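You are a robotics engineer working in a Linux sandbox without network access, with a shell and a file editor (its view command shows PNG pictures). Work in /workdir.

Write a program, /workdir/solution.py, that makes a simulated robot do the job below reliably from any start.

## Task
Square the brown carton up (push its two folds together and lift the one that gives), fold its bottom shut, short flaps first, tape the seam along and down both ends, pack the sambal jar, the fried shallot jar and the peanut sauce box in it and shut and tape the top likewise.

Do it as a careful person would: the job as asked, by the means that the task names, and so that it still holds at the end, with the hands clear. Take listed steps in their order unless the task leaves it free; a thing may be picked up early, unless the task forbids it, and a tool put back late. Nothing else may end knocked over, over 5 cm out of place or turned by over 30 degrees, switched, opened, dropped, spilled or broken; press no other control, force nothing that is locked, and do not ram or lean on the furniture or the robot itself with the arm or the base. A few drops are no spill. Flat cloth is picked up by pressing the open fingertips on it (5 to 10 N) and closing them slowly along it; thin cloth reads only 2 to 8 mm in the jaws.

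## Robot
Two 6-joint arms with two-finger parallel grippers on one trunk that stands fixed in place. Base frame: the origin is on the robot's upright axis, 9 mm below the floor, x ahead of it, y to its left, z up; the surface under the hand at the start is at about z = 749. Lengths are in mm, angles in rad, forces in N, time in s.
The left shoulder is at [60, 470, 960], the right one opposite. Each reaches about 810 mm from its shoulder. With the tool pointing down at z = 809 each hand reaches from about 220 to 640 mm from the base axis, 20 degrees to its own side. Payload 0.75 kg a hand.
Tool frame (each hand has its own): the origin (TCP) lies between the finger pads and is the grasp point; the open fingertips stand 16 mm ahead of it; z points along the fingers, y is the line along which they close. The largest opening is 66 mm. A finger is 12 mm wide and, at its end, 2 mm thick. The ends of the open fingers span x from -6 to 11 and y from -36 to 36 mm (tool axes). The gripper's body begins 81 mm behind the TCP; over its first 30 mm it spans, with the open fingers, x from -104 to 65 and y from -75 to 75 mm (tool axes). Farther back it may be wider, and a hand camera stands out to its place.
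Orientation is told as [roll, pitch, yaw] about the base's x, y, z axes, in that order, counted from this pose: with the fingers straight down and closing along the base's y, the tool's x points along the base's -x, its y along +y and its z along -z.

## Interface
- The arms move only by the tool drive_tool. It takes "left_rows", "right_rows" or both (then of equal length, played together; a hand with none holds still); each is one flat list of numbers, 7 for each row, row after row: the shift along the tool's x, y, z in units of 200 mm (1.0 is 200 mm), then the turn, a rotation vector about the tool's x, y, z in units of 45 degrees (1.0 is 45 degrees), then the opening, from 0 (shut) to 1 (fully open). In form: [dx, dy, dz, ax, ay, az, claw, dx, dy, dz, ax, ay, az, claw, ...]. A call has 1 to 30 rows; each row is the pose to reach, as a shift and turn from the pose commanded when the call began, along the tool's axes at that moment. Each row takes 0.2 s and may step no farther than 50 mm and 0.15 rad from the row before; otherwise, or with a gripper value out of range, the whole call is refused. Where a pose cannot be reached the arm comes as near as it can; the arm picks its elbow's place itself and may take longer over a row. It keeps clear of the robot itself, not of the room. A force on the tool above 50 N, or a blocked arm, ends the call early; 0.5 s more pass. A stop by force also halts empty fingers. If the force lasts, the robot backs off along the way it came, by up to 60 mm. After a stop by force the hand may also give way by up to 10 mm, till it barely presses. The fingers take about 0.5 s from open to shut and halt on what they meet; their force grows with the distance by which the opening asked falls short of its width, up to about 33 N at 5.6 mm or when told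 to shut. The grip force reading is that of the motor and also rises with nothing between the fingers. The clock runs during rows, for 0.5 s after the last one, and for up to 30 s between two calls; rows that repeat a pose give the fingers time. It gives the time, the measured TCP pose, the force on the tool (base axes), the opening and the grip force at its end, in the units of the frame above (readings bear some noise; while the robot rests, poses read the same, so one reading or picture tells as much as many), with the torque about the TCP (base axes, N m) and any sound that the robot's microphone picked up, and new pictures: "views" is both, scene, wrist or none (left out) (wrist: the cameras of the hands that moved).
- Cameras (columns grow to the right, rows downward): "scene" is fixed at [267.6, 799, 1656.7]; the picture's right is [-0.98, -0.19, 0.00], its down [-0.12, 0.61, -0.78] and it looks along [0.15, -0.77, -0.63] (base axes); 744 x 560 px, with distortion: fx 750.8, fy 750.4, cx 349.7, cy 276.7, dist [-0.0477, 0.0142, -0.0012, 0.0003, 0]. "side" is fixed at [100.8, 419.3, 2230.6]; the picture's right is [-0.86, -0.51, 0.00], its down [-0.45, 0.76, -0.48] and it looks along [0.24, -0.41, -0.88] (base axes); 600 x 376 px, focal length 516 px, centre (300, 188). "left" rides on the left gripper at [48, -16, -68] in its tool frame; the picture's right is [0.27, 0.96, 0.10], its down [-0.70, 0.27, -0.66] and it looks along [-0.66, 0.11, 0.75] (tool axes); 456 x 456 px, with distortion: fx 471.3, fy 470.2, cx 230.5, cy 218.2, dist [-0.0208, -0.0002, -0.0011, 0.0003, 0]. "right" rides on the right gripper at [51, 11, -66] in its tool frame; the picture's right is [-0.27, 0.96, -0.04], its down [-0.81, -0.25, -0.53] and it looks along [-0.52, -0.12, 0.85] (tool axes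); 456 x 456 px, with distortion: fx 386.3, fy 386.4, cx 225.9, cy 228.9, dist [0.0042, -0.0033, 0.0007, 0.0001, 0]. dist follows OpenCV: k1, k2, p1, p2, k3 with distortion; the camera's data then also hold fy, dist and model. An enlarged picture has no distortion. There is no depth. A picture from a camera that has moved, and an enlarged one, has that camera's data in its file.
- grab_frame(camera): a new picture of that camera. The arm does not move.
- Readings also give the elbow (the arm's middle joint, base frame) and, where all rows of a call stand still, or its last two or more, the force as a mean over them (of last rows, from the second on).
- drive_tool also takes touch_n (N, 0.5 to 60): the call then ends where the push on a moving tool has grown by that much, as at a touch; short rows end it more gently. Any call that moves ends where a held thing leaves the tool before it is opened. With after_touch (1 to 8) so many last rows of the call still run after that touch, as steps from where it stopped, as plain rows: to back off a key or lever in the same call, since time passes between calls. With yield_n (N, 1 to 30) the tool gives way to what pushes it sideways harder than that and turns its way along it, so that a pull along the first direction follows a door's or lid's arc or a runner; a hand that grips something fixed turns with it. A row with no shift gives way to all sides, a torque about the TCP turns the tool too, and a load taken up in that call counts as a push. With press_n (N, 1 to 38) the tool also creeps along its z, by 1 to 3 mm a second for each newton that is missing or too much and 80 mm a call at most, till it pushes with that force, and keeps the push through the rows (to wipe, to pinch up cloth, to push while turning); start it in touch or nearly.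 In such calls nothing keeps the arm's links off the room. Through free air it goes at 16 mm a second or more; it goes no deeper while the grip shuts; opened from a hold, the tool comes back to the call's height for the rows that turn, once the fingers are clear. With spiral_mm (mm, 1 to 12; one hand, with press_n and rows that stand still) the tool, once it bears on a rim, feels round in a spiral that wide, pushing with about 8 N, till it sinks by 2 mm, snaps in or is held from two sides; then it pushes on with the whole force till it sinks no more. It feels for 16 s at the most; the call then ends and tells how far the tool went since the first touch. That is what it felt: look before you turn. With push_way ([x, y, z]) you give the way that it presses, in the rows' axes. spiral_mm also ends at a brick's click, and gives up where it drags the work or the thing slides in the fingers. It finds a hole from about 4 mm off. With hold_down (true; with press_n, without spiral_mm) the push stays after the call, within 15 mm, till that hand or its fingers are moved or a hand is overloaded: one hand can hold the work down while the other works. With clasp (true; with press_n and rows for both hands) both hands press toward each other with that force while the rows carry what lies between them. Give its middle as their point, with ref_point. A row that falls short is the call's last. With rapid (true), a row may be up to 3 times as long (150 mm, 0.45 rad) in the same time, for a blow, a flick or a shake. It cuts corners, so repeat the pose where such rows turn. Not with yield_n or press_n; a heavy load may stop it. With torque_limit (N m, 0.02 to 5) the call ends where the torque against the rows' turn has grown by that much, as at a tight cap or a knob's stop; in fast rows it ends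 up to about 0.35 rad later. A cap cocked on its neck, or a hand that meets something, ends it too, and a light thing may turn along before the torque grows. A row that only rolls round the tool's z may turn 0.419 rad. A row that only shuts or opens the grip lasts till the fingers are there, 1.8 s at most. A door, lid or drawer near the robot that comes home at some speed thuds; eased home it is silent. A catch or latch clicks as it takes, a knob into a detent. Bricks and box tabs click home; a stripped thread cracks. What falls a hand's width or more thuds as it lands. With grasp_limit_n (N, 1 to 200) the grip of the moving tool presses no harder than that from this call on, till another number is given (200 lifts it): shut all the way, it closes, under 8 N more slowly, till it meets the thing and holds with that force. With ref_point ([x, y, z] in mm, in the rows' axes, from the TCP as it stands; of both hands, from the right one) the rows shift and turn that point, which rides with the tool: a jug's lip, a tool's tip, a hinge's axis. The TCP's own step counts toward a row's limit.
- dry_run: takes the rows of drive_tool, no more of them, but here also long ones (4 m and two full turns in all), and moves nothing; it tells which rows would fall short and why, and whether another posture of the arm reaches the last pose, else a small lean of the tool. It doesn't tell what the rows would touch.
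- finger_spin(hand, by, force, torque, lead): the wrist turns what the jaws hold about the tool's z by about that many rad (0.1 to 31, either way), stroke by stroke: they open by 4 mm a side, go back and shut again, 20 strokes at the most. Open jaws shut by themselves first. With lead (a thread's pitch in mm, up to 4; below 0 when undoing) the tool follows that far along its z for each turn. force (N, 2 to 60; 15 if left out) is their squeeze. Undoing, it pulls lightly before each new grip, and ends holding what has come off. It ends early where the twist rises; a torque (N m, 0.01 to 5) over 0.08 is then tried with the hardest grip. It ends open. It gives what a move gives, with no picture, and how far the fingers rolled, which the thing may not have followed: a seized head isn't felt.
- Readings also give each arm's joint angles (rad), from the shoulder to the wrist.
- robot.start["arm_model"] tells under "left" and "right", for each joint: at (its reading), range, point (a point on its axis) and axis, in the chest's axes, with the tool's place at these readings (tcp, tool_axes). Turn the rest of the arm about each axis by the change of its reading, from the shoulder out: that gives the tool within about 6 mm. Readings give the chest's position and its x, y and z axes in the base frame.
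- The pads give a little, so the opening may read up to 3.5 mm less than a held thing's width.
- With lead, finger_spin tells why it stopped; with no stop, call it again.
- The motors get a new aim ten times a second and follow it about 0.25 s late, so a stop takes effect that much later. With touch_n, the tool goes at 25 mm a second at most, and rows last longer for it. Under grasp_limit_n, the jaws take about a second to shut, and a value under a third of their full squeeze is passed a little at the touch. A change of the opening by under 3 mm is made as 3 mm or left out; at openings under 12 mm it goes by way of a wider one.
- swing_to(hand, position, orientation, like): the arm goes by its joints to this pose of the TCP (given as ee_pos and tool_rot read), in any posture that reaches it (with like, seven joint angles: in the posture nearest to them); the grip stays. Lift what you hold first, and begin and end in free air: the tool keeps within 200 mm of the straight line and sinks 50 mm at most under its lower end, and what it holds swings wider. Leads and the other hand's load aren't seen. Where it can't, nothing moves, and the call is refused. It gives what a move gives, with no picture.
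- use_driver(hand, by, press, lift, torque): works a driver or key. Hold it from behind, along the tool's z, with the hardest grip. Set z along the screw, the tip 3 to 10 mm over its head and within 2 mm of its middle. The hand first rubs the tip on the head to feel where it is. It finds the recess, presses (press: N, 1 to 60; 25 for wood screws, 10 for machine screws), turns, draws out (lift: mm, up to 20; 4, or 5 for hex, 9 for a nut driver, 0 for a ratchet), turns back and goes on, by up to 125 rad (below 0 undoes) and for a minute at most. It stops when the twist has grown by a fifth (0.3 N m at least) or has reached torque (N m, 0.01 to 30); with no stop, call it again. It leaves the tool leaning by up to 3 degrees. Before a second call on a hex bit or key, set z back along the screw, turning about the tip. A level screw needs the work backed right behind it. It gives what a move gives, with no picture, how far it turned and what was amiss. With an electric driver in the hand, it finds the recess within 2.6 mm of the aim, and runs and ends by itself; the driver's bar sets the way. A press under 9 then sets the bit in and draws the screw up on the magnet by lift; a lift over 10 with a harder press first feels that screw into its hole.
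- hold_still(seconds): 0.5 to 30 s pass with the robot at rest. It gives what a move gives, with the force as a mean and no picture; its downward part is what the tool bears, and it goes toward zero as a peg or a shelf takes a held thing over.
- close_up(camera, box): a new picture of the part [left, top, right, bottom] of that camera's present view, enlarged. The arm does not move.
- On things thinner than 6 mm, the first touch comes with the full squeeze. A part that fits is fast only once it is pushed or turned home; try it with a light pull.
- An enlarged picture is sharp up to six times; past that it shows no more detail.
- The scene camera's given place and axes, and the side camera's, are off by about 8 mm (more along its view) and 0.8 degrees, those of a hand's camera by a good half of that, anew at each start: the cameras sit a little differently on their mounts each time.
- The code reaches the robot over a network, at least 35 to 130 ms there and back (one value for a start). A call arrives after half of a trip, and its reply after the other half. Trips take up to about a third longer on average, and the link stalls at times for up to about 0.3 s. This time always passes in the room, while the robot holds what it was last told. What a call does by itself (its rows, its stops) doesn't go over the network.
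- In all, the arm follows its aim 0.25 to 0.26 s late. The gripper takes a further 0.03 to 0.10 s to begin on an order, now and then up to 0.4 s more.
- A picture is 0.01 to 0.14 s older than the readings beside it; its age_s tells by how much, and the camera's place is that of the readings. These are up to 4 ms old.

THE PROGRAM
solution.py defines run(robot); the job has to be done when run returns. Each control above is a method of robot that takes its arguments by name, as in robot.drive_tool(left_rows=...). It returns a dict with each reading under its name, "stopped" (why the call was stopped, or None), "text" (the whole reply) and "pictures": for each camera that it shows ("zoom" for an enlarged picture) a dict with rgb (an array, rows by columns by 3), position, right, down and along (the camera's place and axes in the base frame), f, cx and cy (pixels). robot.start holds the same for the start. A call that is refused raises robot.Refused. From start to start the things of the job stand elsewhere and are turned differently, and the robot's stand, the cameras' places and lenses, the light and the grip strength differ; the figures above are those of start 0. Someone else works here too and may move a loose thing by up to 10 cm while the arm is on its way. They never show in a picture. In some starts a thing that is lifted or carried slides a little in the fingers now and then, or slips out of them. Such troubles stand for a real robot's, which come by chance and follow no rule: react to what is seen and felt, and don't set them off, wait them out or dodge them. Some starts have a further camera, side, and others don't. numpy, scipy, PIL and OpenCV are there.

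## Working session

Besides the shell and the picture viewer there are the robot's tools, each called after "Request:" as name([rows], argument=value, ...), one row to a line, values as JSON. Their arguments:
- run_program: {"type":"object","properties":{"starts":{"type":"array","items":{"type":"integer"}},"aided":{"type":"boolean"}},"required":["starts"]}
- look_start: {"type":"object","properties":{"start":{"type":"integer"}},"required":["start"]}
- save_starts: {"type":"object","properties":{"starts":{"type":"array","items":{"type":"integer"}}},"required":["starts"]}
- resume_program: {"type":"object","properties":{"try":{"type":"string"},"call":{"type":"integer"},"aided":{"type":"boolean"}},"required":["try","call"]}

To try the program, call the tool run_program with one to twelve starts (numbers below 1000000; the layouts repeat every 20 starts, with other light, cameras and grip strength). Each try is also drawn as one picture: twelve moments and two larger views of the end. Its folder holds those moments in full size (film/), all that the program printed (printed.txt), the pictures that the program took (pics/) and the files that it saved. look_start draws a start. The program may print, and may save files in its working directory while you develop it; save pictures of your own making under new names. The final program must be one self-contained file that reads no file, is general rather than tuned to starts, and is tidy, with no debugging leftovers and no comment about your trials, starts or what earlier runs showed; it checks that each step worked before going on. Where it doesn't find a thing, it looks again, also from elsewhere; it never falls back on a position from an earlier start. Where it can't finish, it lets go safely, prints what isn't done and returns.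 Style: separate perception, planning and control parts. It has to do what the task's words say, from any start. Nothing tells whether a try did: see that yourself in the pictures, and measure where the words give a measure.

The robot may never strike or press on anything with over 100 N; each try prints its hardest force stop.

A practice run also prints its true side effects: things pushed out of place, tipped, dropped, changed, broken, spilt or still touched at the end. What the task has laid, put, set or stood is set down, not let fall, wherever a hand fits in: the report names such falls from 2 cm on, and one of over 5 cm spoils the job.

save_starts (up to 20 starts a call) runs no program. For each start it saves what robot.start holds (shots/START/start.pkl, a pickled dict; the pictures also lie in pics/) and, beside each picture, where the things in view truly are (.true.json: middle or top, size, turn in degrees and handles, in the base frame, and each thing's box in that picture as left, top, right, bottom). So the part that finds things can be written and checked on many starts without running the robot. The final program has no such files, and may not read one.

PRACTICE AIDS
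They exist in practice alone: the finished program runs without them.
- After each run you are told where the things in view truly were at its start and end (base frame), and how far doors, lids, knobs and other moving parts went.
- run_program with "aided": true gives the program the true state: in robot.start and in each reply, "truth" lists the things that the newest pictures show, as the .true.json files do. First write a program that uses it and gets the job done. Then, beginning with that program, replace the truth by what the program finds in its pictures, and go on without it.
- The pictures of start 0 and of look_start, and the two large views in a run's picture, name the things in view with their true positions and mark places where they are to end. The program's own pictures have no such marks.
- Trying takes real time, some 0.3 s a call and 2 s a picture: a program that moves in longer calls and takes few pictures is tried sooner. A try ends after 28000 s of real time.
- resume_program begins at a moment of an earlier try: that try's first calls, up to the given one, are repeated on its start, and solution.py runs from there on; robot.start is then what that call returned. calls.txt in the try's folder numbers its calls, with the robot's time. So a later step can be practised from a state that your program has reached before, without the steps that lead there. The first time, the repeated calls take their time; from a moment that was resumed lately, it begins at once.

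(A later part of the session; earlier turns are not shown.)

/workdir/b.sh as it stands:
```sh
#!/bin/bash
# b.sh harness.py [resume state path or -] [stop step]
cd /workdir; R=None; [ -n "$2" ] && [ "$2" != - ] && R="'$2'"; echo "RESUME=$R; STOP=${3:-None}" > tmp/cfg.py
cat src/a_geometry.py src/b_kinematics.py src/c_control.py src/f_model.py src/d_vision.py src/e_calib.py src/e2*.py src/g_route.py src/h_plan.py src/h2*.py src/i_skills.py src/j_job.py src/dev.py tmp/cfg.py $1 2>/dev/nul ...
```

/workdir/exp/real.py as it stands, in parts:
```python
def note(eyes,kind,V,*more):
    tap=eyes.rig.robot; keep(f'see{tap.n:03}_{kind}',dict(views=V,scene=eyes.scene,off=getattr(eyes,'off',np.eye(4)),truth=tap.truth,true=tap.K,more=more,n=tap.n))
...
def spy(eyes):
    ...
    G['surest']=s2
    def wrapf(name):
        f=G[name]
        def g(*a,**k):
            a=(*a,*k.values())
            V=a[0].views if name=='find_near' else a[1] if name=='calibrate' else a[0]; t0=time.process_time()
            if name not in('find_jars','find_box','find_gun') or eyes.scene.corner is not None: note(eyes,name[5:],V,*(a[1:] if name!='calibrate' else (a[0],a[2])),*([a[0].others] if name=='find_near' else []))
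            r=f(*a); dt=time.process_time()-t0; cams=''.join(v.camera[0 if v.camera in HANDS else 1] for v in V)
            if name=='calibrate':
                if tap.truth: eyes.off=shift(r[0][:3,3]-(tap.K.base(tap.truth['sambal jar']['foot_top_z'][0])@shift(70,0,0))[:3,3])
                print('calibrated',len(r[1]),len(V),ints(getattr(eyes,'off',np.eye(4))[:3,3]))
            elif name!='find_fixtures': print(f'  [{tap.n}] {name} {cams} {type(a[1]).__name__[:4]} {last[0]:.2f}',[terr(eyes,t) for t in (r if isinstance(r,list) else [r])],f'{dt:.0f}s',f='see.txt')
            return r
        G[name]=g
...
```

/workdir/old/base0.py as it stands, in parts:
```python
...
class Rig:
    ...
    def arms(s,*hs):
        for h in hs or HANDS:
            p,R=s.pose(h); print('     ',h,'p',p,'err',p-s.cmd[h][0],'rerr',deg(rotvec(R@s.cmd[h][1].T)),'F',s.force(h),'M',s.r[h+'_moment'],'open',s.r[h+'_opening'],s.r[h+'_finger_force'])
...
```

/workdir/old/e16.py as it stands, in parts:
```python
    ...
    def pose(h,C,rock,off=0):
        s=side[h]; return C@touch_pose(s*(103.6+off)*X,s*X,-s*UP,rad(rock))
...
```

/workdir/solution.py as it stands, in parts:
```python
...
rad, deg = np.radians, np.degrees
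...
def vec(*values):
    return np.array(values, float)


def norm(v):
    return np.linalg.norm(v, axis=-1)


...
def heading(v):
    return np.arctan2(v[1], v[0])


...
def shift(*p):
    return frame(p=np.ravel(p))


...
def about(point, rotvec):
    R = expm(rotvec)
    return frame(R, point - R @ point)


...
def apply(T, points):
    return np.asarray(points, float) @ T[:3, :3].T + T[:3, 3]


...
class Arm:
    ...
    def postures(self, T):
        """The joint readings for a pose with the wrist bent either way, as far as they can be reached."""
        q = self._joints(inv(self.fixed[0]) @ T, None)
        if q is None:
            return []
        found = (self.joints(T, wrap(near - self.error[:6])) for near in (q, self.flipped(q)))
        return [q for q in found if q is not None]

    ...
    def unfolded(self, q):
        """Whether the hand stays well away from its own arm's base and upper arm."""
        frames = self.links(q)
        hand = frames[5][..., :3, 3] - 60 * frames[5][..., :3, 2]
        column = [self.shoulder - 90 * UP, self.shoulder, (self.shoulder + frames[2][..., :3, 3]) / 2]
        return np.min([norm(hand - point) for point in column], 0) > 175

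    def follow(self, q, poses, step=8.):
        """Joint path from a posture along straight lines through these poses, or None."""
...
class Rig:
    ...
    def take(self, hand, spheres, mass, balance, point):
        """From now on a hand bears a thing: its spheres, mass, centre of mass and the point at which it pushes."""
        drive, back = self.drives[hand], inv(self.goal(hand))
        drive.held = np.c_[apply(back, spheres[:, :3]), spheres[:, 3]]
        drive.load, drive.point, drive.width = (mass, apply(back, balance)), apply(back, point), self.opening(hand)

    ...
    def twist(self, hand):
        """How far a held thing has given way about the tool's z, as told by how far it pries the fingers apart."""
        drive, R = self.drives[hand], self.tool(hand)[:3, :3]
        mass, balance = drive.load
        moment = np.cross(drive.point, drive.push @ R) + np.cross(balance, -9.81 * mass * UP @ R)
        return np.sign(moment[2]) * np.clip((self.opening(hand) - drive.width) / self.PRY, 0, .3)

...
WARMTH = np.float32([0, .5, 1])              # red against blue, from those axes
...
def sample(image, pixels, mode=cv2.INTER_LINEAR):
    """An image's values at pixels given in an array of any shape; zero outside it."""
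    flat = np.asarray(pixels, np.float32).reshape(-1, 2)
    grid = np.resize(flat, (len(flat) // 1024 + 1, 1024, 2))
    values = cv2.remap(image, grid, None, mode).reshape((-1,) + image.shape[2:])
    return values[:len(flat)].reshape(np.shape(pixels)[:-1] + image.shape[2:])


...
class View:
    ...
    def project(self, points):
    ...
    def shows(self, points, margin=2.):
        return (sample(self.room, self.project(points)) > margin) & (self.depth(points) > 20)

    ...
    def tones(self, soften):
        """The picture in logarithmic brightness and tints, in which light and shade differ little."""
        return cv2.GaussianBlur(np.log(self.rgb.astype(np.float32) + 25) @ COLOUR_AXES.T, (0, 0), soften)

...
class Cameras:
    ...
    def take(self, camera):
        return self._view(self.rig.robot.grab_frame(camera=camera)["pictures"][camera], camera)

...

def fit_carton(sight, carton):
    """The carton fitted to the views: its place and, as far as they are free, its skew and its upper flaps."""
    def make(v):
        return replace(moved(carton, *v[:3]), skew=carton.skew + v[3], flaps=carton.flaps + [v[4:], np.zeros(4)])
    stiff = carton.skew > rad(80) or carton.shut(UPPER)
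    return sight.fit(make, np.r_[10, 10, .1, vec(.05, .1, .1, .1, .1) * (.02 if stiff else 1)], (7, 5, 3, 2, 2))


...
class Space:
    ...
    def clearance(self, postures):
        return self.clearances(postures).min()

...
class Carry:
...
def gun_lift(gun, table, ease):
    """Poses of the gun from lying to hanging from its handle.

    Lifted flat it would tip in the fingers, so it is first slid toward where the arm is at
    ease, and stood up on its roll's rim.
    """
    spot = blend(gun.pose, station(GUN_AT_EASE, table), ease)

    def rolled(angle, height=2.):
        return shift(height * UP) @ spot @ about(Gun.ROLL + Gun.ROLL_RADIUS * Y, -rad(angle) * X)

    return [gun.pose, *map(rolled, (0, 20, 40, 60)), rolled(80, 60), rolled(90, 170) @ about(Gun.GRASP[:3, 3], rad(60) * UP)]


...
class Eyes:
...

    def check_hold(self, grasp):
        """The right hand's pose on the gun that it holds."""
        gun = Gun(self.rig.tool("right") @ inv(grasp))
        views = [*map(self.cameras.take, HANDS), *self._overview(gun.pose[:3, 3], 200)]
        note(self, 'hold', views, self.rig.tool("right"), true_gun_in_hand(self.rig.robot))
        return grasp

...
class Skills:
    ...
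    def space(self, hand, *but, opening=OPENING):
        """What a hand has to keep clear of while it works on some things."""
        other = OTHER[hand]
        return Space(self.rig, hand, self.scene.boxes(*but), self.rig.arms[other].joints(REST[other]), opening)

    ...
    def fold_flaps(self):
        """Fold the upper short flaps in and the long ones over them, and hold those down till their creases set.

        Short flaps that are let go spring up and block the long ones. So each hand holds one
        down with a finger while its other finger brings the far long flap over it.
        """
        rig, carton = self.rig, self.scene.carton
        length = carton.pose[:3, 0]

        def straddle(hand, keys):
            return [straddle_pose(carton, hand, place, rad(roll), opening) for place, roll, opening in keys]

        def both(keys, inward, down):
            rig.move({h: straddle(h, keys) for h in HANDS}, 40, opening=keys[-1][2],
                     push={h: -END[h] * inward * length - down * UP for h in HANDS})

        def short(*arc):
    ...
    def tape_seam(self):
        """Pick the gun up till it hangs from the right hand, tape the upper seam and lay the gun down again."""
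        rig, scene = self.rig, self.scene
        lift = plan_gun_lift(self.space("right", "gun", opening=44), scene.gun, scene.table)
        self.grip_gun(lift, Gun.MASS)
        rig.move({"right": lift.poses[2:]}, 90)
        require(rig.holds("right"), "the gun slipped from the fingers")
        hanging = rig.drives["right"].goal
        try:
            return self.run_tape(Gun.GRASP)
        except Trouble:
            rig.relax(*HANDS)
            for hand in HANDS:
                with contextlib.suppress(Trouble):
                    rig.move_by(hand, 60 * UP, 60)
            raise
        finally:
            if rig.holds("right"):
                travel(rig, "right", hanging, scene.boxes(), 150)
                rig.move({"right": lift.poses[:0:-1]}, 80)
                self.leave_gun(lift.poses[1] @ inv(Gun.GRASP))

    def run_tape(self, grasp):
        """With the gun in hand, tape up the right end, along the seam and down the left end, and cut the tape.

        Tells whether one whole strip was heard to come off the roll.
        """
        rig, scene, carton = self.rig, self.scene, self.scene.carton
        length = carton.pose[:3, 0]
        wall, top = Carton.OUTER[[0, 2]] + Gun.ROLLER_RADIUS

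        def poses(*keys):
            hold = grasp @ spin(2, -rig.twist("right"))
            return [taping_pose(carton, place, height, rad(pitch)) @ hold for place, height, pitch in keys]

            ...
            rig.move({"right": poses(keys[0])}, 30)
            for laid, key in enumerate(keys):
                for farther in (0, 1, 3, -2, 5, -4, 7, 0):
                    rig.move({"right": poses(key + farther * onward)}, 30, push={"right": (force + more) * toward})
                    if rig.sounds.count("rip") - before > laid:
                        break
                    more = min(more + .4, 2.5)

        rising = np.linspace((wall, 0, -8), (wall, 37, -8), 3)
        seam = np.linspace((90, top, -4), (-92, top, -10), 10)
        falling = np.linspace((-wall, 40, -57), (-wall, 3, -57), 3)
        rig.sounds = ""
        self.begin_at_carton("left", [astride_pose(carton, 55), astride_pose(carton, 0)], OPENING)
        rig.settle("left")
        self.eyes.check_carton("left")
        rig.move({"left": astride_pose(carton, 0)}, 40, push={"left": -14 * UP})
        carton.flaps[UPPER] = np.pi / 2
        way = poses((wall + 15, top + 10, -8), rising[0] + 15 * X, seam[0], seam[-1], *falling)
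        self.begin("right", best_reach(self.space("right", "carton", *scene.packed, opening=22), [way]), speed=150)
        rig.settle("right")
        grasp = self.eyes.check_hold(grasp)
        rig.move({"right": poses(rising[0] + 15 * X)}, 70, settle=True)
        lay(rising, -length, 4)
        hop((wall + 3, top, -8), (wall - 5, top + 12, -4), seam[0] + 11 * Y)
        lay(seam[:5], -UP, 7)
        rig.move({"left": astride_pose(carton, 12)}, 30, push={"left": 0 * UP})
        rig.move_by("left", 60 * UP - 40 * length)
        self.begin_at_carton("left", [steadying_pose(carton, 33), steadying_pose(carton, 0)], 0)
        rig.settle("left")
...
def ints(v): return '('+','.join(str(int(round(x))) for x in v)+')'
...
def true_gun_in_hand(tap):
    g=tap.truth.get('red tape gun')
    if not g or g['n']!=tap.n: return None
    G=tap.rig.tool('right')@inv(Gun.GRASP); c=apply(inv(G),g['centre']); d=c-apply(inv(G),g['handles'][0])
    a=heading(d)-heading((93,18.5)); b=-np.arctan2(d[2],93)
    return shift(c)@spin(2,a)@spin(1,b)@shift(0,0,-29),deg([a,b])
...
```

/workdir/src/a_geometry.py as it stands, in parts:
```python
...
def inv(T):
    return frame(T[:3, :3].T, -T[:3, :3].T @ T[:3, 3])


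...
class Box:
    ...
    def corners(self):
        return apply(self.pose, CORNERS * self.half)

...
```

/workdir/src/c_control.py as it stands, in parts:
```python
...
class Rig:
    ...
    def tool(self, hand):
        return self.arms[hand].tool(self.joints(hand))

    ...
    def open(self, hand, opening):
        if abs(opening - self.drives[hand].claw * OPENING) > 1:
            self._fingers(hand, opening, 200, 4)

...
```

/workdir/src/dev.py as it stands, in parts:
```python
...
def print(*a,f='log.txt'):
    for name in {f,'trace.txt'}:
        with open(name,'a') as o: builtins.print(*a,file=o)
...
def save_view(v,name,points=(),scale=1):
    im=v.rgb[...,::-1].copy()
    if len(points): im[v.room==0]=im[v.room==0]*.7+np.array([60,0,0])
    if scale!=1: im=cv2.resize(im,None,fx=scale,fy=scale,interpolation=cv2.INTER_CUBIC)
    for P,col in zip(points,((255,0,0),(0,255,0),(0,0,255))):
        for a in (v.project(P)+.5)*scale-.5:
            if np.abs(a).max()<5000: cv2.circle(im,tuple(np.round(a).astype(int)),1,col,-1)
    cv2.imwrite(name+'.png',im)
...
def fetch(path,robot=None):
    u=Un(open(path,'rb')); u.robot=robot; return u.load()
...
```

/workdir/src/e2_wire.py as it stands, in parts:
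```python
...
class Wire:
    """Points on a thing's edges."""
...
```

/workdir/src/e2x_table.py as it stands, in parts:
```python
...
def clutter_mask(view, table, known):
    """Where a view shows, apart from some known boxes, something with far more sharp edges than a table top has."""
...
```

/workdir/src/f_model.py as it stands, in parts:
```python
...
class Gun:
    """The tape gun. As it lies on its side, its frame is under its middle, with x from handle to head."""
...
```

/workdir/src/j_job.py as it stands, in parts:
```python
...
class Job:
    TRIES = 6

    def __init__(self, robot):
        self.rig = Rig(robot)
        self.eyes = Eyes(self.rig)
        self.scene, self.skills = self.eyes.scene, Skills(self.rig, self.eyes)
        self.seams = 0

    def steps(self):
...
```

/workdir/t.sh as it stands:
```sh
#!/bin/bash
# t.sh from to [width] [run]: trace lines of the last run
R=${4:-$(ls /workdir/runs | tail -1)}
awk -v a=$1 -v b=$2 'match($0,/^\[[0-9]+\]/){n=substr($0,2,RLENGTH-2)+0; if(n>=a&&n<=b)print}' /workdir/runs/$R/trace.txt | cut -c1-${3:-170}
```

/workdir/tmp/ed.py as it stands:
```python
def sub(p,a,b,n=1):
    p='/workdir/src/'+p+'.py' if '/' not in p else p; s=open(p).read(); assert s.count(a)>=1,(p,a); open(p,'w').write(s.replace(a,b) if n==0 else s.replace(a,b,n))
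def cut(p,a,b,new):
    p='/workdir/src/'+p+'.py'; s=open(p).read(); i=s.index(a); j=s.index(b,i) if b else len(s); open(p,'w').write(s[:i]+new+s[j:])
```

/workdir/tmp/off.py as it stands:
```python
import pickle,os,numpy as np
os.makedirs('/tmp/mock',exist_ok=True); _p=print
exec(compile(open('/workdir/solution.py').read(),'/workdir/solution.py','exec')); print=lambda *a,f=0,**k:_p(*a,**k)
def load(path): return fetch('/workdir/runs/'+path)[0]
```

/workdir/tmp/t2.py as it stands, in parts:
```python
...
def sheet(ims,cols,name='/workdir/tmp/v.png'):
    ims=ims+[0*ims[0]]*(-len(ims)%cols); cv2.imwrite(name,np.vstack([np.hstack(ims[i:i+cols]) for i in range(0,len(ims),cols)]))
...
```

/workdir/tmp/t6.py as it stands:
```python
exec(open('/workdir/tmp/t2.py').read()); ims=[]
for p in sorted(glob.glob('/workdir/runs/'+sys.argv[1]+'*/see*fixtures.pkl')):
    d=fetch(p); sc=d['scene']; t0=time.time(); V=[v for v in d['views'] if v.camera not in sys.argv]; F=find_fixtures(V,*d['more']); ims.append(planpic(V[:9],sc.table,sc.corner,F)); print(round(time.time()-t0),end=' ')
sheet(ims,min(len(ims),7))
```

```bash
cd /workdir && cat tmp/t2.py | head -40; cat > tmp/a2.py <<'EOF'
exec(open('/workdir/tmp/t2.py').read())
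import glob
d=fetch(sorted(glob.glob('/workdir/runs/058_start9/see*_hold.pkl'))[0]); tool,(D,tw)=d['more']
G=Gun(tool@inv(Gun.GRASP)); ims=[]
for v in d['views']:
    save_view(v,'/tmp/v',[Wire(G).points]); im=cv2.imread('/tmp/v.png'); ims.append(cv2.resize(im,(int(im.shape[1]*480/im.shape[0]),480)))
a=np.hstack([ims[0],ims[2]]); b=np.hstack([ims[1],ims[3]]); w=max(a.shape[1],b.shape[1])
cv2.imwrite('/workdir/tmp/v.png',np.vstack([np.pad(x,((0,0),(0,w-x.shape[1]),(0,0))) for x in (a,b)]))
EOF
python3 tmp/a2.py
```

```text
exec(open('/workdir/tmp/off.py').read()); import glob
def tgood(d,n):
    t=d['truth'][n]; return Good(n,d['off']@planar(*t['centre'][:2],t['foot_top_z'][0],rad(t['yaw'])*('box' in n)),vec(*t['size']),'jar' in n)
def tgun(d):
    t=d['truth']['red tape gun']; return Gun(d['off']@planar(*t['centre'][:2],t['foot_top_z'][0],rad(t['yaw'])))
def err(a,b,per=2*np.pi): return f"({a.pose[0,3]-b.pose[0,3]:.1f},{a.pose[1,3]-b.pose[1,3]:.1f},{deg(wrap(heading(a.pose[:,0])-heading(b.pose[:,0]),per)):.1f})"
def crop(v,things,size=300,others=()):
    W=[Wire(t) for t in things]; px=v.project(W[0].points); lo,hi=px.min(0),px.max(0); c=(lo+hi)/2; h=(hi-lo).max()*.62; k=size/(2*h)
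    im=cv2.warpAffine(v.rgb[...,::-1].copy(),np.array([[k,0,size/2-k*c[0]],[0,k,size/2-k*c[1]]]),(size,size),flags=cv2.INTER_CUBIC)
    for w,col in zip(W,((255,0,0),(0,255,0))):
        for a in (v.project(w.points[w.seen(v,others)&v.shows(w.points)])-c)*k+size/2: cv2.circle(im,tuple(np.round(a).astype(int)),1,col,-1)
    return im
def sheet(ims,cols,name='/workdir/tmp/v.png'):
    ims=ims+[0*ims[0]]*(-len(ims)%cols); cv2.imwrite(name,np.vstack([np.hstack(ims[i:i+cols]) for i in range(0,len(ims),cols)]))
def tcart(d):
    K=d['true']; K=replace(K,pose=d['off']@K.pose); b=K.base(d['scene'].table)
    return Carton.lying(b,K.skew) if K.pose[2,2]<.7 else Carton(b@shift(0,0,50 if K.pose[2,3]-b[2,3]<80 else Carton.RIM),K.flaps,K.skew)
def planpic(V,z,corner,boxes,cell=3.):
    plan=Plan(vec(500,-150,z),(350,800),cell); st=np.array([np.where(v.shows(plan.points)[...,None],plan.draw(v,v.rgb).astype(float),np.nan) for v in V])
    import warnings; warnings.simplefilter('ignore'); im=np.nan_to_num(np.nanmean(st,0)).astype(np.uint8)[...,::-1].copy()
    px=lambda P:np.int32((np.array(P)[:,:2]-plan.points[0,0,:2])/cell)
    cv2.polylines(im,[px(apply(corner,[(600,0,0),(0,0,0),(0,-1300,0)]))],False,(0,255,0))
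    for b in boxes: cv2.polylines(im,[px(b.corners()[[0,2,6,4]])],True,(255,0,0)); cv2.putText(im,str(int(2*b.half[2])),tuple(px([b.pose[:3,3]])[0]),0,.4,(255,0,0))
    return imTraceback (most recent call last):
  File "/workdir/tmp/a2.py", line 7, in <module>
    a=np.hstack([ims[0],ims[2]]); b=np.hstack([ims[1],ims[3]]); w=max(a.shape[1],b.shape[1])
                                                      ~~~^^^
IndexError: list index out of range
```

View /workdir/tmp/v.png

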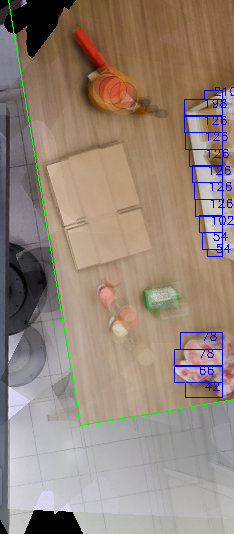

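```bash
cd /workdir && cat > tmp/a2.py <<'EOF'
exec(open('/workdir/tmp/t2.py').read())
import glob
d=fetch(sorted(glob.glob('/workdir/runs/058_start9/see*_hold.pkl'))[0]); tool,(D,tw)=d['more']
G=Gun(tool@inv(Gun.GRASP)); ims=[]
for v in d['views']:
    print(v.camera); save_view(v,'/tmp/v',[Wire(G).points]); im=cv2.imread('/tmp/v.png'); ims.append(cv2.resize(im,(int(im.shape[1]*456/im.shape[0]),456)))
cv2.imwrite('/workdir/tmp/v.png',np.hstack(ims))
EOF
python3 tmp/a2.py
```

```text
left
right
side
```

View /workdir/tmp/v.png

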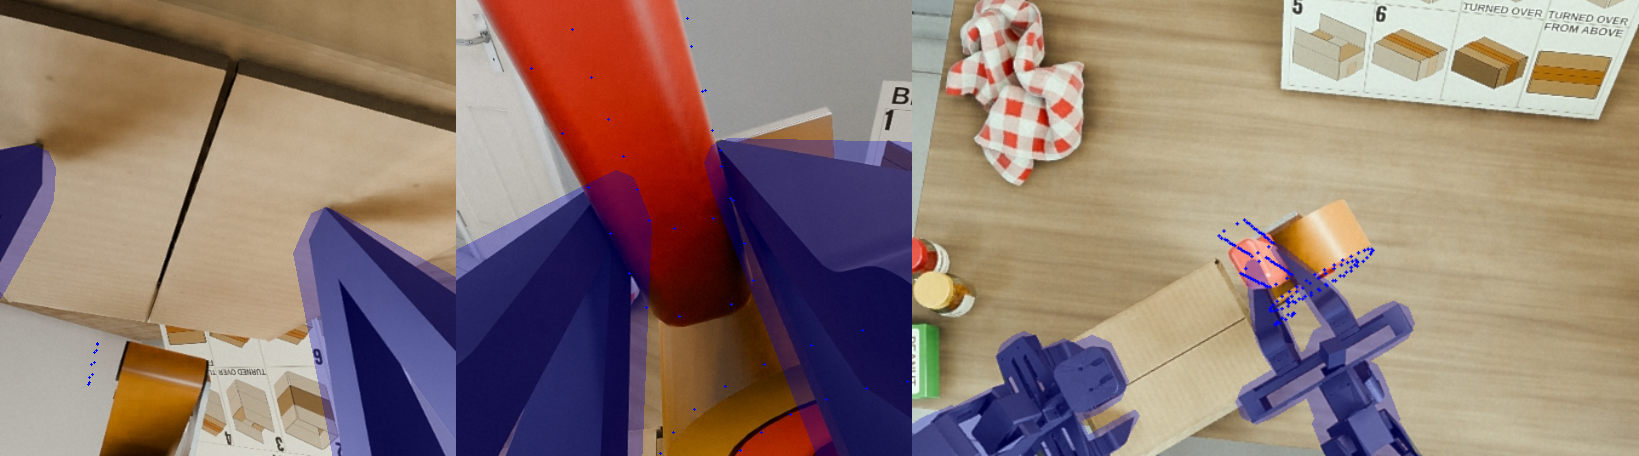

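```bash
cd /workdir && ./t.sh 920 927 250 056_start9 | sed -E 's/C\(.*f\([0-9,]+\)//' ; cat > tmp/e1.py <<'EOF'
exec(open('/workdir/tmp/ed.py').read())
sub('c_control','np.cross(drive.point, drive.push @ R)','np.cross(drive.point, -drive.push @ R)')
sub('e2_wire','''def fit_carton(sight, carton):''','''def find_roller(view, gun):
    """How far a hanging gun's roller is off along the gun's x and z, by the tape round it as seen from ahead; or None."""
    down, across = np.mgrid[-50:51, -75:76]
    points = apply(gun.pose, Gun.ROLLER + np.dstack([down, 0 * down, across]))
    warmth, shown = sample(view.tones(1) @ WARMTH, view.project(points)), view.shows(points)
    if not shown.any():
        return None
    tape = np.sign(warmth - np.percentile(warmth[shown], [40, 95]).mean()) * shown
    band = np.where((np.abs(across) <= Gun.TAPE / 2) & (down <= Gun.ROLLER_RADIUS), 1, -1)[25:-25, 40:-40]
    _, score, _, (column, row) = cv2.minMaxLoc(cv2.matchTemplate(np.float32(tape), np.float32(band), cv2.TM_CCORR))
    return vec(row - 25, 0, column - 40) if score > .5 * band.size else None


def fit_carton(sight, carton):''')
cut('h2_eyes','    def check_hold(',None,'''    def check_hold(self):
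        """The right hand's pose on the gun that hangs from it, as the left hand sees the roller."""
        view, gun = self.cameras.take("left"), Gun(self.rig.tool("right") @ inv(Gun.GRASP))
        off = find_roller(view, gun)
        if off is None:
            return Gun.GRASP
        tipped = about(Gun.GRASP[:3, 3], np.clip(-off[2] / norm(Gun.ROLLER - Gun.GRASP[:3, 3]), -.1, .1) * Y)
        return inv(shift(Gun.ROLLER + off - apply(tipped, Gun.ROLLER)) @ tipped) @ Gun.GRASP
''')
sub('i_skills','check_hold(grasp)','check_hold()')
sub('i_skills','self.run_tape(Gun.GRASP)','self.run_tape()')
sub('i_skills','def run_tape(self, grasp):','def run_tape(self):')
sub('i_skills','''        length = carton.pose[:3, 0]
        wall, top =''','''        length, grasp = carton.pose[:3, 0], Gun.GRASP
        wall, top =''')
sub('i_skills','(wall, 0, -8), (wall, 37, -8), 3)','(wall, 8, -8), (wall, 42, -8), 3)')
sub('i_skills','(-wall, 40, -57), (-wall, 3, -57), 3)','(-wall, 43, -57), (-wall, 9, -57), 3)')
sub('i_skills','poses((wall + 15, top + 10, -8),','poses((wall + 15, top + 5, -8),')
sub('h_plan','''    def rolled(angle, height=2.):''','''    def rolled(angle, height):''')
sub('h_plan','''*map(rolled, (0, 20, 40, 60)), rolled(80, 60),''','''*map(rolled, (0, 20, 45, 70, 85), (0, -3, -3, -1, 60)),
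           ''')
sub('dev','''    def wrapf(name):''','''    fr=find_roller
    def fr2(v,g):
        r=fr(v,g); D=true_gun_in_hand(tap); note(eyes,'roller',[v],g,D); print(f'  [{tap.n}] roller',r,D and ints(apply(D[0],Gun.ROLLER)-Gun.ROLLER),f='see.txt'); return r
    G['find_roller']=fr2
    def wrapf(name):''')
EOF
python3 tmp/e1.py && ./b.sh exp/real.py 056_start9/state283.pkl 6 && sed -i 's/TRIES = 6/TRIES = 1/' solution.py && python3 tmp/mock.py 056_start9/state283.pkl 056_start2/state243.pkl && cat > tmp/a2.py <<'EOF'
exec(open('/workdir/tmp/t2.py').read())
d=fetch(sorted(glob.glob('/workdir/runs/058_start9/see*_hold.pkl'))[0]); tool,(D,tw)=d['more']
G=Gun(tool@inv(Gun.GRASP)); off=find_roller(d['views'][0],G); print(off, apply(inv(d['scene'].carton.pose)@G.pose,Gun.ROLLER+off))
EOF
python3 tmp/a2.py
```

```text
[920] tape_s:2403  |r e(0,2,-5) p(0,0,0) o24 rigid(-138,74,317) true(-146,78,284) tw(-11,3) 
[922] tape_s:2403  |r e(49,374,31) p(0,0,0) o22 rigid(-14,59,251) true(49,118,126) tw(24,42) 
[923] tape_s:2403  |r e(-1,0,-2) p(0,0,0) o22 rigid(399,-142,-9) true(543,-205,6) tw(25,42) 
[924] tape_s:2404  |r e(-56,74,101) p(0,0,0) o23 rigid(503,-61,44) true(590,-101,-74) tw(21,42) 
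[925] tape_s:2404  |r e(-57,45,84) p(0,0,0) o22 rigid(541,-72,17) true(592,-92,-54) tw(3,30) 
[926] back_o:2106  |l e(2,5,0) p(0,0,0) o0 |r e(7,-1,11) p(0,0,0) o22 rigid(545,-68,33) true(598,-86,-36) tw(2,30) 
[927] back_o:2110  |r e(7,-2,11) p(0,0,0) o22 
left
right
sideTraceback (most recent call last):
  File "/workdir/tmp/e1.py", line 38, in <module>
    sub('dev','''    def wrapf(name):''','''    fr=find_roller
    ~~~^^^^^^^^^^^^^^^^^^^^^^^^^^^^^^^^^^^^^^^^^^^^^^^^^^^^^^^
        def fr2(v,g):
        ^^^^^^^^^^^^^
            r=fr(v,g); D=true_gun_in_hand(tap); note(eyes,'roller',[v],g,D); print(f'  [{tap.n}] roller',r,D and ints(apply(D[0],Gun.ROLLER)-Gun.ROLLER),f='see.txt'); return r
            ^^^^^^^^^^^^^^^^^^^^^^^^^^^^^^^^^^^^^^^^^^^^^^^^^^^^^^^^^^^^^^^^^^^^^^^^^^^^^^^^^^^^^^^^^^^^^^^^^^^^^^^^^^^^^^^^^^^^^^^^^^^^^^^^^^^^^^^^^^^^^^^^^^^^^^^^^^^^^^^^^^^
        G['find_roller']=fr2
        ^^^^^^^^^^^^^^^^^^^^
        def wrapf(name):''')
        ^^^^^^^^^^^^^^^^^^^^
  File "<string>", line 2, in sub
AssertionError: ('/workdir/src/dev.py', '    def wrapf(name):')
```

```bash
cd /workdir && cat > tmp/e1.py <<'EOF'
exec(open('/workdir/tmp/ed.py').read())
sub('/workdir/exp/real.py','''    def wrapf(name):''','''    fr=find_roller
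    def fr2(v,g):
        r=fr(v,g); D=true_gun_in_hand(tap); note(eyes,'roller',[v],g,D); print(f'  [{tap.n}] roller',r,D and ints(apply(D[0],Gun.ROLLER)-Gun.ROLLER),f='see.txt'); return r
    G['find_roller']=fr2
    def wrapf(name):''')
EOF
python3 tmp/e1.py && ./b.sh exp/real.py 056_start9/state283.pkl 6 && sed -i 's/TRIES = 6/TRIES = 1/' solution.py; cat > tmp/a2.py <<'EOF'
exec(open('/workdir/tmp/t2.py').read())
d=fetch(sorted(glob.glob('/workdir/runs/058_start9/see*_hold.pkl'))[0]); tool,(D,tw)=d['more']
G=Gun(tool@inv(Gun.GRASP)); off=find_roller(d['views'][0],G); print(off, apply(inv(d['scene'].carton.pose)@G.pose,Gun.ROLLER+off))
for p in ('056_start9/state283.pkl','056_start2/state243.pkl'):
    job=load(p); S=job.scene; arm=job.rig.arms['right']; sp=job.skills.space('right','gun',opening=44); print(p,ints(S.gun.pose[:3,3]),round(deg(heading(S.gun.pose[:,0]))))
    for ease in (0,1):
        P=[x@Gun.GRASP for x in gun_lift(S.gun,S.table,ease)]; q=arm.postures(P[0])[0]; o=[ints(deg(q))]
        for T in P[1:]:
            path=arm.follow(q,[T],30.)
            if path is None: o.append('X'); break
            q=path[-1]; o.append(f'{ints(deg(q))}c{sp.clearance(path):.0f}'+'U'*(not arm.unfolded(path).all()))
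        print(ease,*o)
import json
G=[]
for s in range(20):
    for f in glob.glob(f'/workdir/shots/{s}/**/*.true.json',recursive=True):
        t=json.load(open(f)); t=t if isinstance(t,list) else t.get('things',t); g=[x for x in t if 'gun' in x['name']]
        if g: G.append((*g[0]['centre'][:2],g[0]['yaw'])); break
print([ints(g) for g in G])
EOF
python3 tmp/a2.py
```

```text
[  1.   0. -15.] [131.6  15.3  70. ]
056_start9/state283.pkl (451,-705,739) 54
0 (-35,38,89,-1,55,-89) (-35,38,89,-1,55,-89)c22 (-35,25,112,-2,25,-89)c22 X
1 (-35,38,89,-1,55,-89) (-23,25,115,-1,42,-43)c22 (-12,16,128,-37,32,-2)c22 (7,16,137,-77,47,52)c37 (25,30,137,-82,74,77)c44 (32,29,136,-79,90,76)c44 (33,11,136,-80,99,-2)c66
056_start2/state243.pkl (335,-577,737) 25
0 (-29,15,135,-1,32,-56) (-29,15,135,-1,32,-56)c-19 (-16,5,148,-51,22,3)c-28 (12,7,158,-89,45,67)c-34 (40,29,156,-77,71,93)c-34 (50,28,154,-65,86,89)c-27 (53,1,154,-65,103,5)c-17U
1 (-29,15,135,-1,32,-56) (-24,25,115,-1,41,-46)c-19 (-12,17,127,-37,31,-4)c-29 (6,17,137,-78,47,50)c-34 (24,31,136,-82,73,74)c-33 (31,30,136,-79,90,74)c-28 (33,12,136,-80,99,-4)c-19
['(331,-580,25)', '(492,-331,65)', '(456,-635,-25)', '(345,-708,-47)', '(500,-546,-10)', '(438,-643,12)', '(440,-474,24)', '(365,-541,52)', '(407,-567,2)', '(386,-606,5)']
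```

```bash
cd /workdir && cat src/e2x_table.py && cat > tmp/a2.py <<'EOF'
exec(open('/workdir/tmp/t2.py').read())
for s in (2,1,5,8,9,14):
  job=load(f'056_start{s}/fail.pkl'); S=job.scene
  print(s,[ints([*b.corners().min(0)[:2],*b.corners().max(0)-[0,0,S.table]]) for b in S.fixtures if b.corners().min(0)[0]<520])
EOF
python3 tmp/a2.py; python3 tmp/t6.py 056_start2
```

```text
# ======================================================================================
# Perception: the table and what else is on it
# ======================================================================================

def find_table_corner(views, places):
    """Frame in the table's near left corner, where its wood ends, given some places that are on it."""
    plan, warming = Plan(vec(places[:, 0].min() + 100, places[:, 1].max() - 150, places[0, 2]), (400, 800), 4.), 0
    for view in views:
        shown = view.shows(plan.points) & ~TRUNK.hides(plan.points, view.eye)
        warmth = cv2.GaussianBlur(plan.draw(view, view.tones(1) @ WARMTH), (0, 0), 1)
        slope = np.dstack(np.gradient(warmth)[::-1]) * cv2.erode(np.uint8(shown), np.ones((7, 7)))[..., None]
        slope = slope - cv2.GaussianBlur(slope, (0, 0), 4)
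        warming = warming + np.float32(unit(slope) * np.clip((norm(slope) - .004) / .03, 0, 1)[..., None])
    points, tangents = segments([((0, 0, 0), (0, -1100, 0)), ((300, 0, 0), (0, 0, 0))], 4)

    def inward(yaw):
        return apply(spin(2, yaw), points), apply(spin(2, yaw + np.pi / 2), tangents)[:, :2]

    matches = []
    for yaw in rad(np.arange(-24, 24.1, .5)):
        turned, cells = places @ spin(2, yaw)[:3, :3], plan.points @ spin(2, yaw)[:3, :3]
        outside = (cells[..., 0] < turned[:, 0].min() - 10) | (cells[..., 1] > turned[:, 1].max() + 35)
        matches.append(plan.match(warming * outside[..., None], inward, [yaw]))
    return max(matches, key=lambda match: match[0])[1]


def clutter_mask(view, table, known):
    """Where a view shows, apart from some known boxes, something with far more sharp edges than a table top has."""
    free = np.uint8(view.room > 3)
    for box in known:
        view.cover(free, box.corners(), np.full(8, 12.))
    scale = min(1, norm(view.eye - view.on_level(view.centre, table)) / view.focal[0] / 2.5)
    tones, free = (cv2.resize(image, None, fx=scale, fy=scale, interpolation=cv2.INTER_AREA) for image in (view.tones(.5), free))
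    mask = free * (np.hypot(norm(cv2.Sobel(tones, -1, 1, 0)), norm(cv2.Sobel(tones, -1, 0, 1))) > .6)
    for operation, size in ((cv2.MORPH_CLOSE, 31), (cv2.MORPH_OPEN, 11)):
        mask = cv2.morphologyEx(mask, operation, cv2.getStructuringElement(cv2.MORPH_ELLIPSE, (size, size)))
    return cv2.resize(mask * free + 2 * (1 - free), view.room.shape[::-1], interpolation=cv2.INTER_NEAREST)


def accord(views, points):
    """For the cells of a level grid, how alike the views look round them; they do where a surface is."""
    total, energy = 0, 0
    for view in views:
        image = sample(view.colour[..., 0], view.project(points))
        detail = np.tanh((image - cv2.GaussianBlur(image, (0, 0), 2.5)) / 20) * view.shows(points, 8)
        total, energy = total + detail, energy + detail ** 2
    return cv2.GaussianBlur(total ** 2 - energy, (0, 0), 4) / (cv2.GaussianBlur(energy, (0, 0), 4) + .2)


def find_fixtures(views, corner, known):
    """Boxes round what else stands on the table: it looks cluttered in nearly all views, and is as high as they accord."""
    table = corner[2, 3]
    points, heights = Plan(vec(520, -150, table), (300, 800), 5.).points, np.arange(10, 290, 10)
    cluttered, clear = 0, 0
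    for view in views:
        looks, shown = sample(clutter_mask(view, table, known), view.project(points), cv2.INTER_NEAREST), view.shows(points)
        cluttered, clear = cluttered + (shown & (looks == 1)), clear + (shown & (looks == 0))
    foot = np.uint8((cluttered >= 2) & (cluttered > 2 * clear) & (inside(corner, points) > 20))
    foot = cv2.morphologyEx(foot, cv2.MORPH_OPEN, np.ones((7, 7))) > 0
    tops = heights[np.argmax([accord(views, points + height * UP) for height in heights], 0)]
    boxes = []
    for rows in np.split(np.arange(len(foot)), len(foot) // 10):
        if foot[rows].any():
            cells, top = points[rows][foot[rows]], np.percentile(tops[rows][foot[rows]], 80)
            boxes.append(Box.spanning(cells.min(0) - 3, cells.max(0) + (3, 3, 1.2 * top + 15)))
    return boxes
2 ['(362,-953,818,-902,183)', '(342,-903,818,-852,87)', '(307,-853,818,-802,87)', '(307,-803,818,-752,87)', '(217,-553,818,-502,135)']
1 []
5 ['(517,-553,818,-502,123)', '(517,-503,818,-452,123)']
8 []
9 []
14 ['(502,297,748,348,75)', '(502,347,768,398,75)']
3 
```

View /workdir/tmp/v.png

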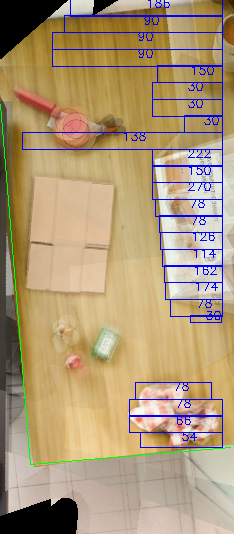

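```bash
cd /workdir && cat tmp/t6.py; ls runs/*/see*_fixtures.pkl | tr '\n' ' '; cat > tmp/a3.py <<'EOF'
exec(open('/workdir/tmp/t2.py').read())
d=fetch(glob.glob('/workdir/runs/056_start2/see*_fixtures.pkl')[0]); corner,known=d['more']; table=corner[2,3]; ims=[]
for v in d['views']:
    m=clutter_mask(v,table,known); hit=False
    for P in ((230,-530),(330,-790)):
        p=vec(*P,table); 
        if v.shows(p): k=int(sample(m,v.project(p),cv2.INTER_NEAREST)); print(v.camera,P,k,end='; '); hit|=k==1
    if hit:
        im=v.rgb[...,::-1].copy(); c,_=cv2.findContours(np.uint8(m==1),1,1); cv2.drawContours(im,c,-1,(255,0,0),2); ims.append(cv2.resize(im,(380,340)))
sheet(ims,4)
EOF
python3 tmp/a3.py
```

```text
exec(open('/workdir/tmp/t2.py').read()); ims=[]
for p in sorted(glob.glob('/workdir/runs/'+sys.argv[1]+'*/see*fixtures.pkl')):
    d=fetch(p); sc=d['scene']; t0=time.time(); V=[v for v in d['views'] if v.camera not in sys.argv]; F=find_fixtures(V,*d['more']); ims.append(planpic(V[:9],sc.table,sc.corner,F)); print(round(time.time()-t0),end=' ')
sheet(ims,min(len(ims),7))
runs/055_start9/see059_fixtures.pkl runs/056_start1/see058_fixtures.pkl runs/056_start14/see060_fixtures.pkl runs/056_start2/see060_fixtures.pkl runs/056_start5/see061_fixtures.pkl runs/056_start8/see060_fixtures.pkl runs/056_start9/see059_fixtures.pkl scene (230, -530) 0; side (230, -530) 1; side (330, -790) 1; right (330, -790) 1; scene (230, -530) 1; left (230, -530) 1; left (330, -790) 2; left (230, -530) 1; left (330, -790) 1; left (230, -530) 1; left (230, -530) 1; left (330, -790) 0; left (230, -530) 1; right (230, -530) 1; scene (230, -530) 1; 
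```

View /workdir/tmp/v.png

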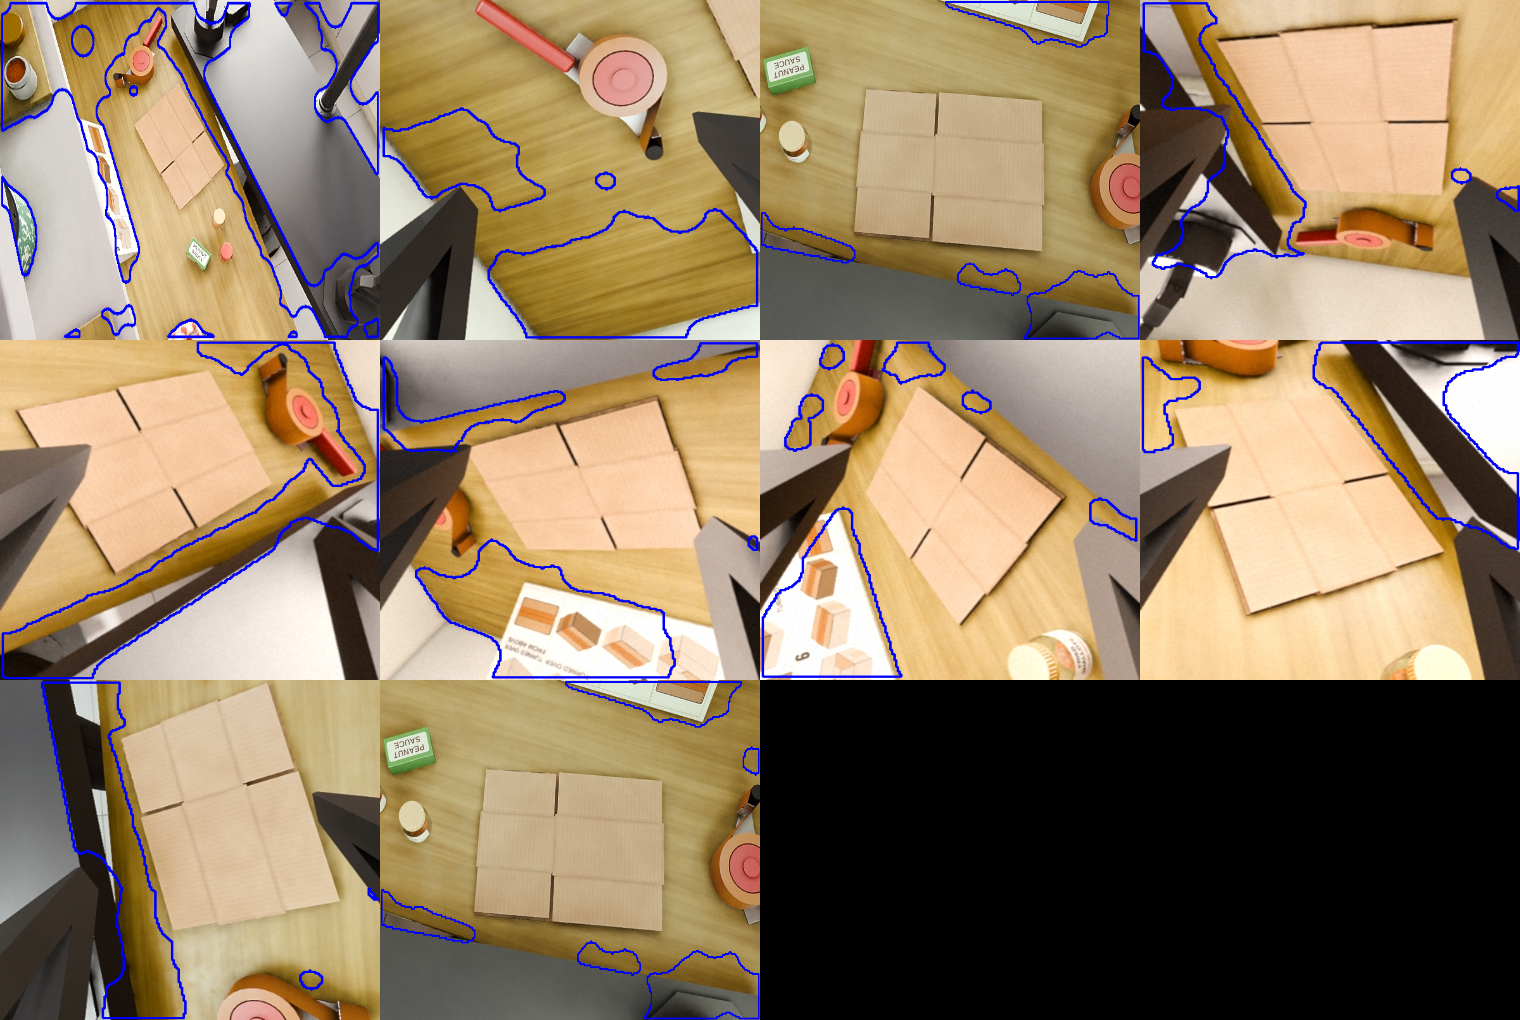

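Request:
resume_program(try="056_start9", call=283, aided=true)

```text
start 9: the program ran to its end; ended at 748 s after 117 calls; force stops 0; side effects: none; picture: runs/059_start9/film.png
truly, at the start (base frame, mm): sambal jar middle [460.0, -77.0, 779.0], turned -101.0 degrees; brown carton inside top [418.0, -255.0, 814.0], turned -107.0 degrees; fried shallot jar middle [497.0, 16.0, 779.0], turned -116.0 degrees; peanut sauce box middle [620.0, -63.0, 759.0], turned -11.0 degrees; brown carton back bottom flap middle [337.0, -377.0, 751.0], turned to 0.0 degrees (shut 90.0, open 0.0); brown carton left bottom flap middle [391.0, -215.0, 748.0], turned to 0.0 degrees (shut 90.0, open 0.0); brown carton right bottom flap middle [332.0, -407.0, 744.0], turned to -0.0 degrees (shut 90.0, open 0.0); brown carton back wall middle [417.0, -401.0, 751.0], turned to 178.0 degrees (shut 90.0, open 0.0); brown carton front bottom flap middle [378.0, -243.0, 742.0], turned to 0.0 degrees (shut 90.0, open 0.0); brown carton right wall middle [408.0, -430.0, 744.0], turned to 2.0 degrees (shut 90.0, open 0.0); brown carton left wall middle [467.0, -238.0, 748.0], turned to 2.0 degrees (shut 90.0, open 0.0); brown carton back top flap middle [498.0, -426.0, 751.0], turned to 0.0 degrees (shut 90.0, open 0.0); brown carton right top flap middle [485.0, -453.0, 744.0], turned to -0.0 degrees (shut 90.0, open 0.0); brown carton front top flap middle [538.0, -292.0, 742.0], turned to 0.0 degrees (shut 90.0, open 0.0); brown carton left top flap middle [543.0, -262.0, 748.0], turned to 0.0 degrees (shut 90.0, open 0.0)
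truly, at the end (base frame, mm): brown carton middle [368.0, -108.0, 859.0], turned -54.0 degrees; sambal jar middle [566.0, 261.0, 779.0], turned -10.0 degrees; brown carton inside top [426.0, -66.0, 901.0], turned -54.0 degrees; fried shallot jar middle [521.0, 229.0, 779.0], turned -97.0 degrees; peanut sauce box middle [440.0, 280.0, 759.0], turned -180.0 degrees; brown carton left bottom flap middle [388.0, -12.0, 903.0], turned to 89.9 degrees (shut 90.0, open 0.0); brown carton left wall middle [367.0, 17.0, 859.0], turned to 90.0 degrees (shut 90.0, open 0.0); brown carton front bottom flap middle [397.0, -87.0, 907.0], turned to 90.3 degrees (shut 90.0, open 0.0); brown carton right bottom flap middle [465.0, -119.0, 903.0], turned to 89.9 degrees (shut 90.0, open 0.0); brown carton back bottom flap middle [456.0, -44.0, 907.0], turned to 90.3 degrees (shut 90.0, open 0.0); brown carton right wall middle [486.0, -148.0, 859.0], turned to 90.0 degrees (shut 90.0, open 0.0); brown carton back wall middle [484.0, -23.0, 859.0], turned to 90.0 degrees (shut 90.0, open 0.0); brown carton left top flap middle [367.0, 17.0, 779.0], turned to -0.0 degrees (shut 90.0, open 0.0); brown carton front top flap middle [369.0, -107.0, 775.0], turned to 0.8 degrees (shut 90.0, open 0.0); brown carton right top flap middle [486.0, -148.0, 779.0], turned to -0.0 degrees (shut 90.0, open 0.0); brown carton back top flap middle [485.0, -23.0, 775.0], turned to -1.6 degrees (shut 90.0, open 0.0)
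truly, parts that move: brown carton back bottom flap turns from 90 (shut) to 0 (open) degrees: 0 at the start, 0 to 90.3 on the way, 90.3 at the end; brown carton left bottom flap turns from 90 (shut) to 0 (open) degrees: 0 at the start, 0 to 90 on the way, 89.9 at the end; brown carton right bottom flap turns from 90 (shut) to 0 (open) degrees: -0 at the start, -0 to 90 on the way, 89.9 at the end; brown carton back wall turns from 90 (shut) to 0 (open) degrees: 178 at the start, 90 to 178 on the way, 90 at the end; brown carton front bottom flap turns from 90 (shut) to 0 (open) degrees: 0 at the start, 0 to 90.3 on the way, 90.3 at the end; brown carton right wall turns from 90 (shut) to 0 (open) degrees: 2 at the start, 2 to 90 on the way, 90 at the end; brown carton left wall turns from 90 (shut) to 0 (open) degrees: 2 at the start, 2 to 90 on the way, 90 at the end; brown carton back top flap turns from 90 (shut) to 0 (open) degrees: 0 at the start, -1.6 to 0.3 on the way, -1.6 at the end
```

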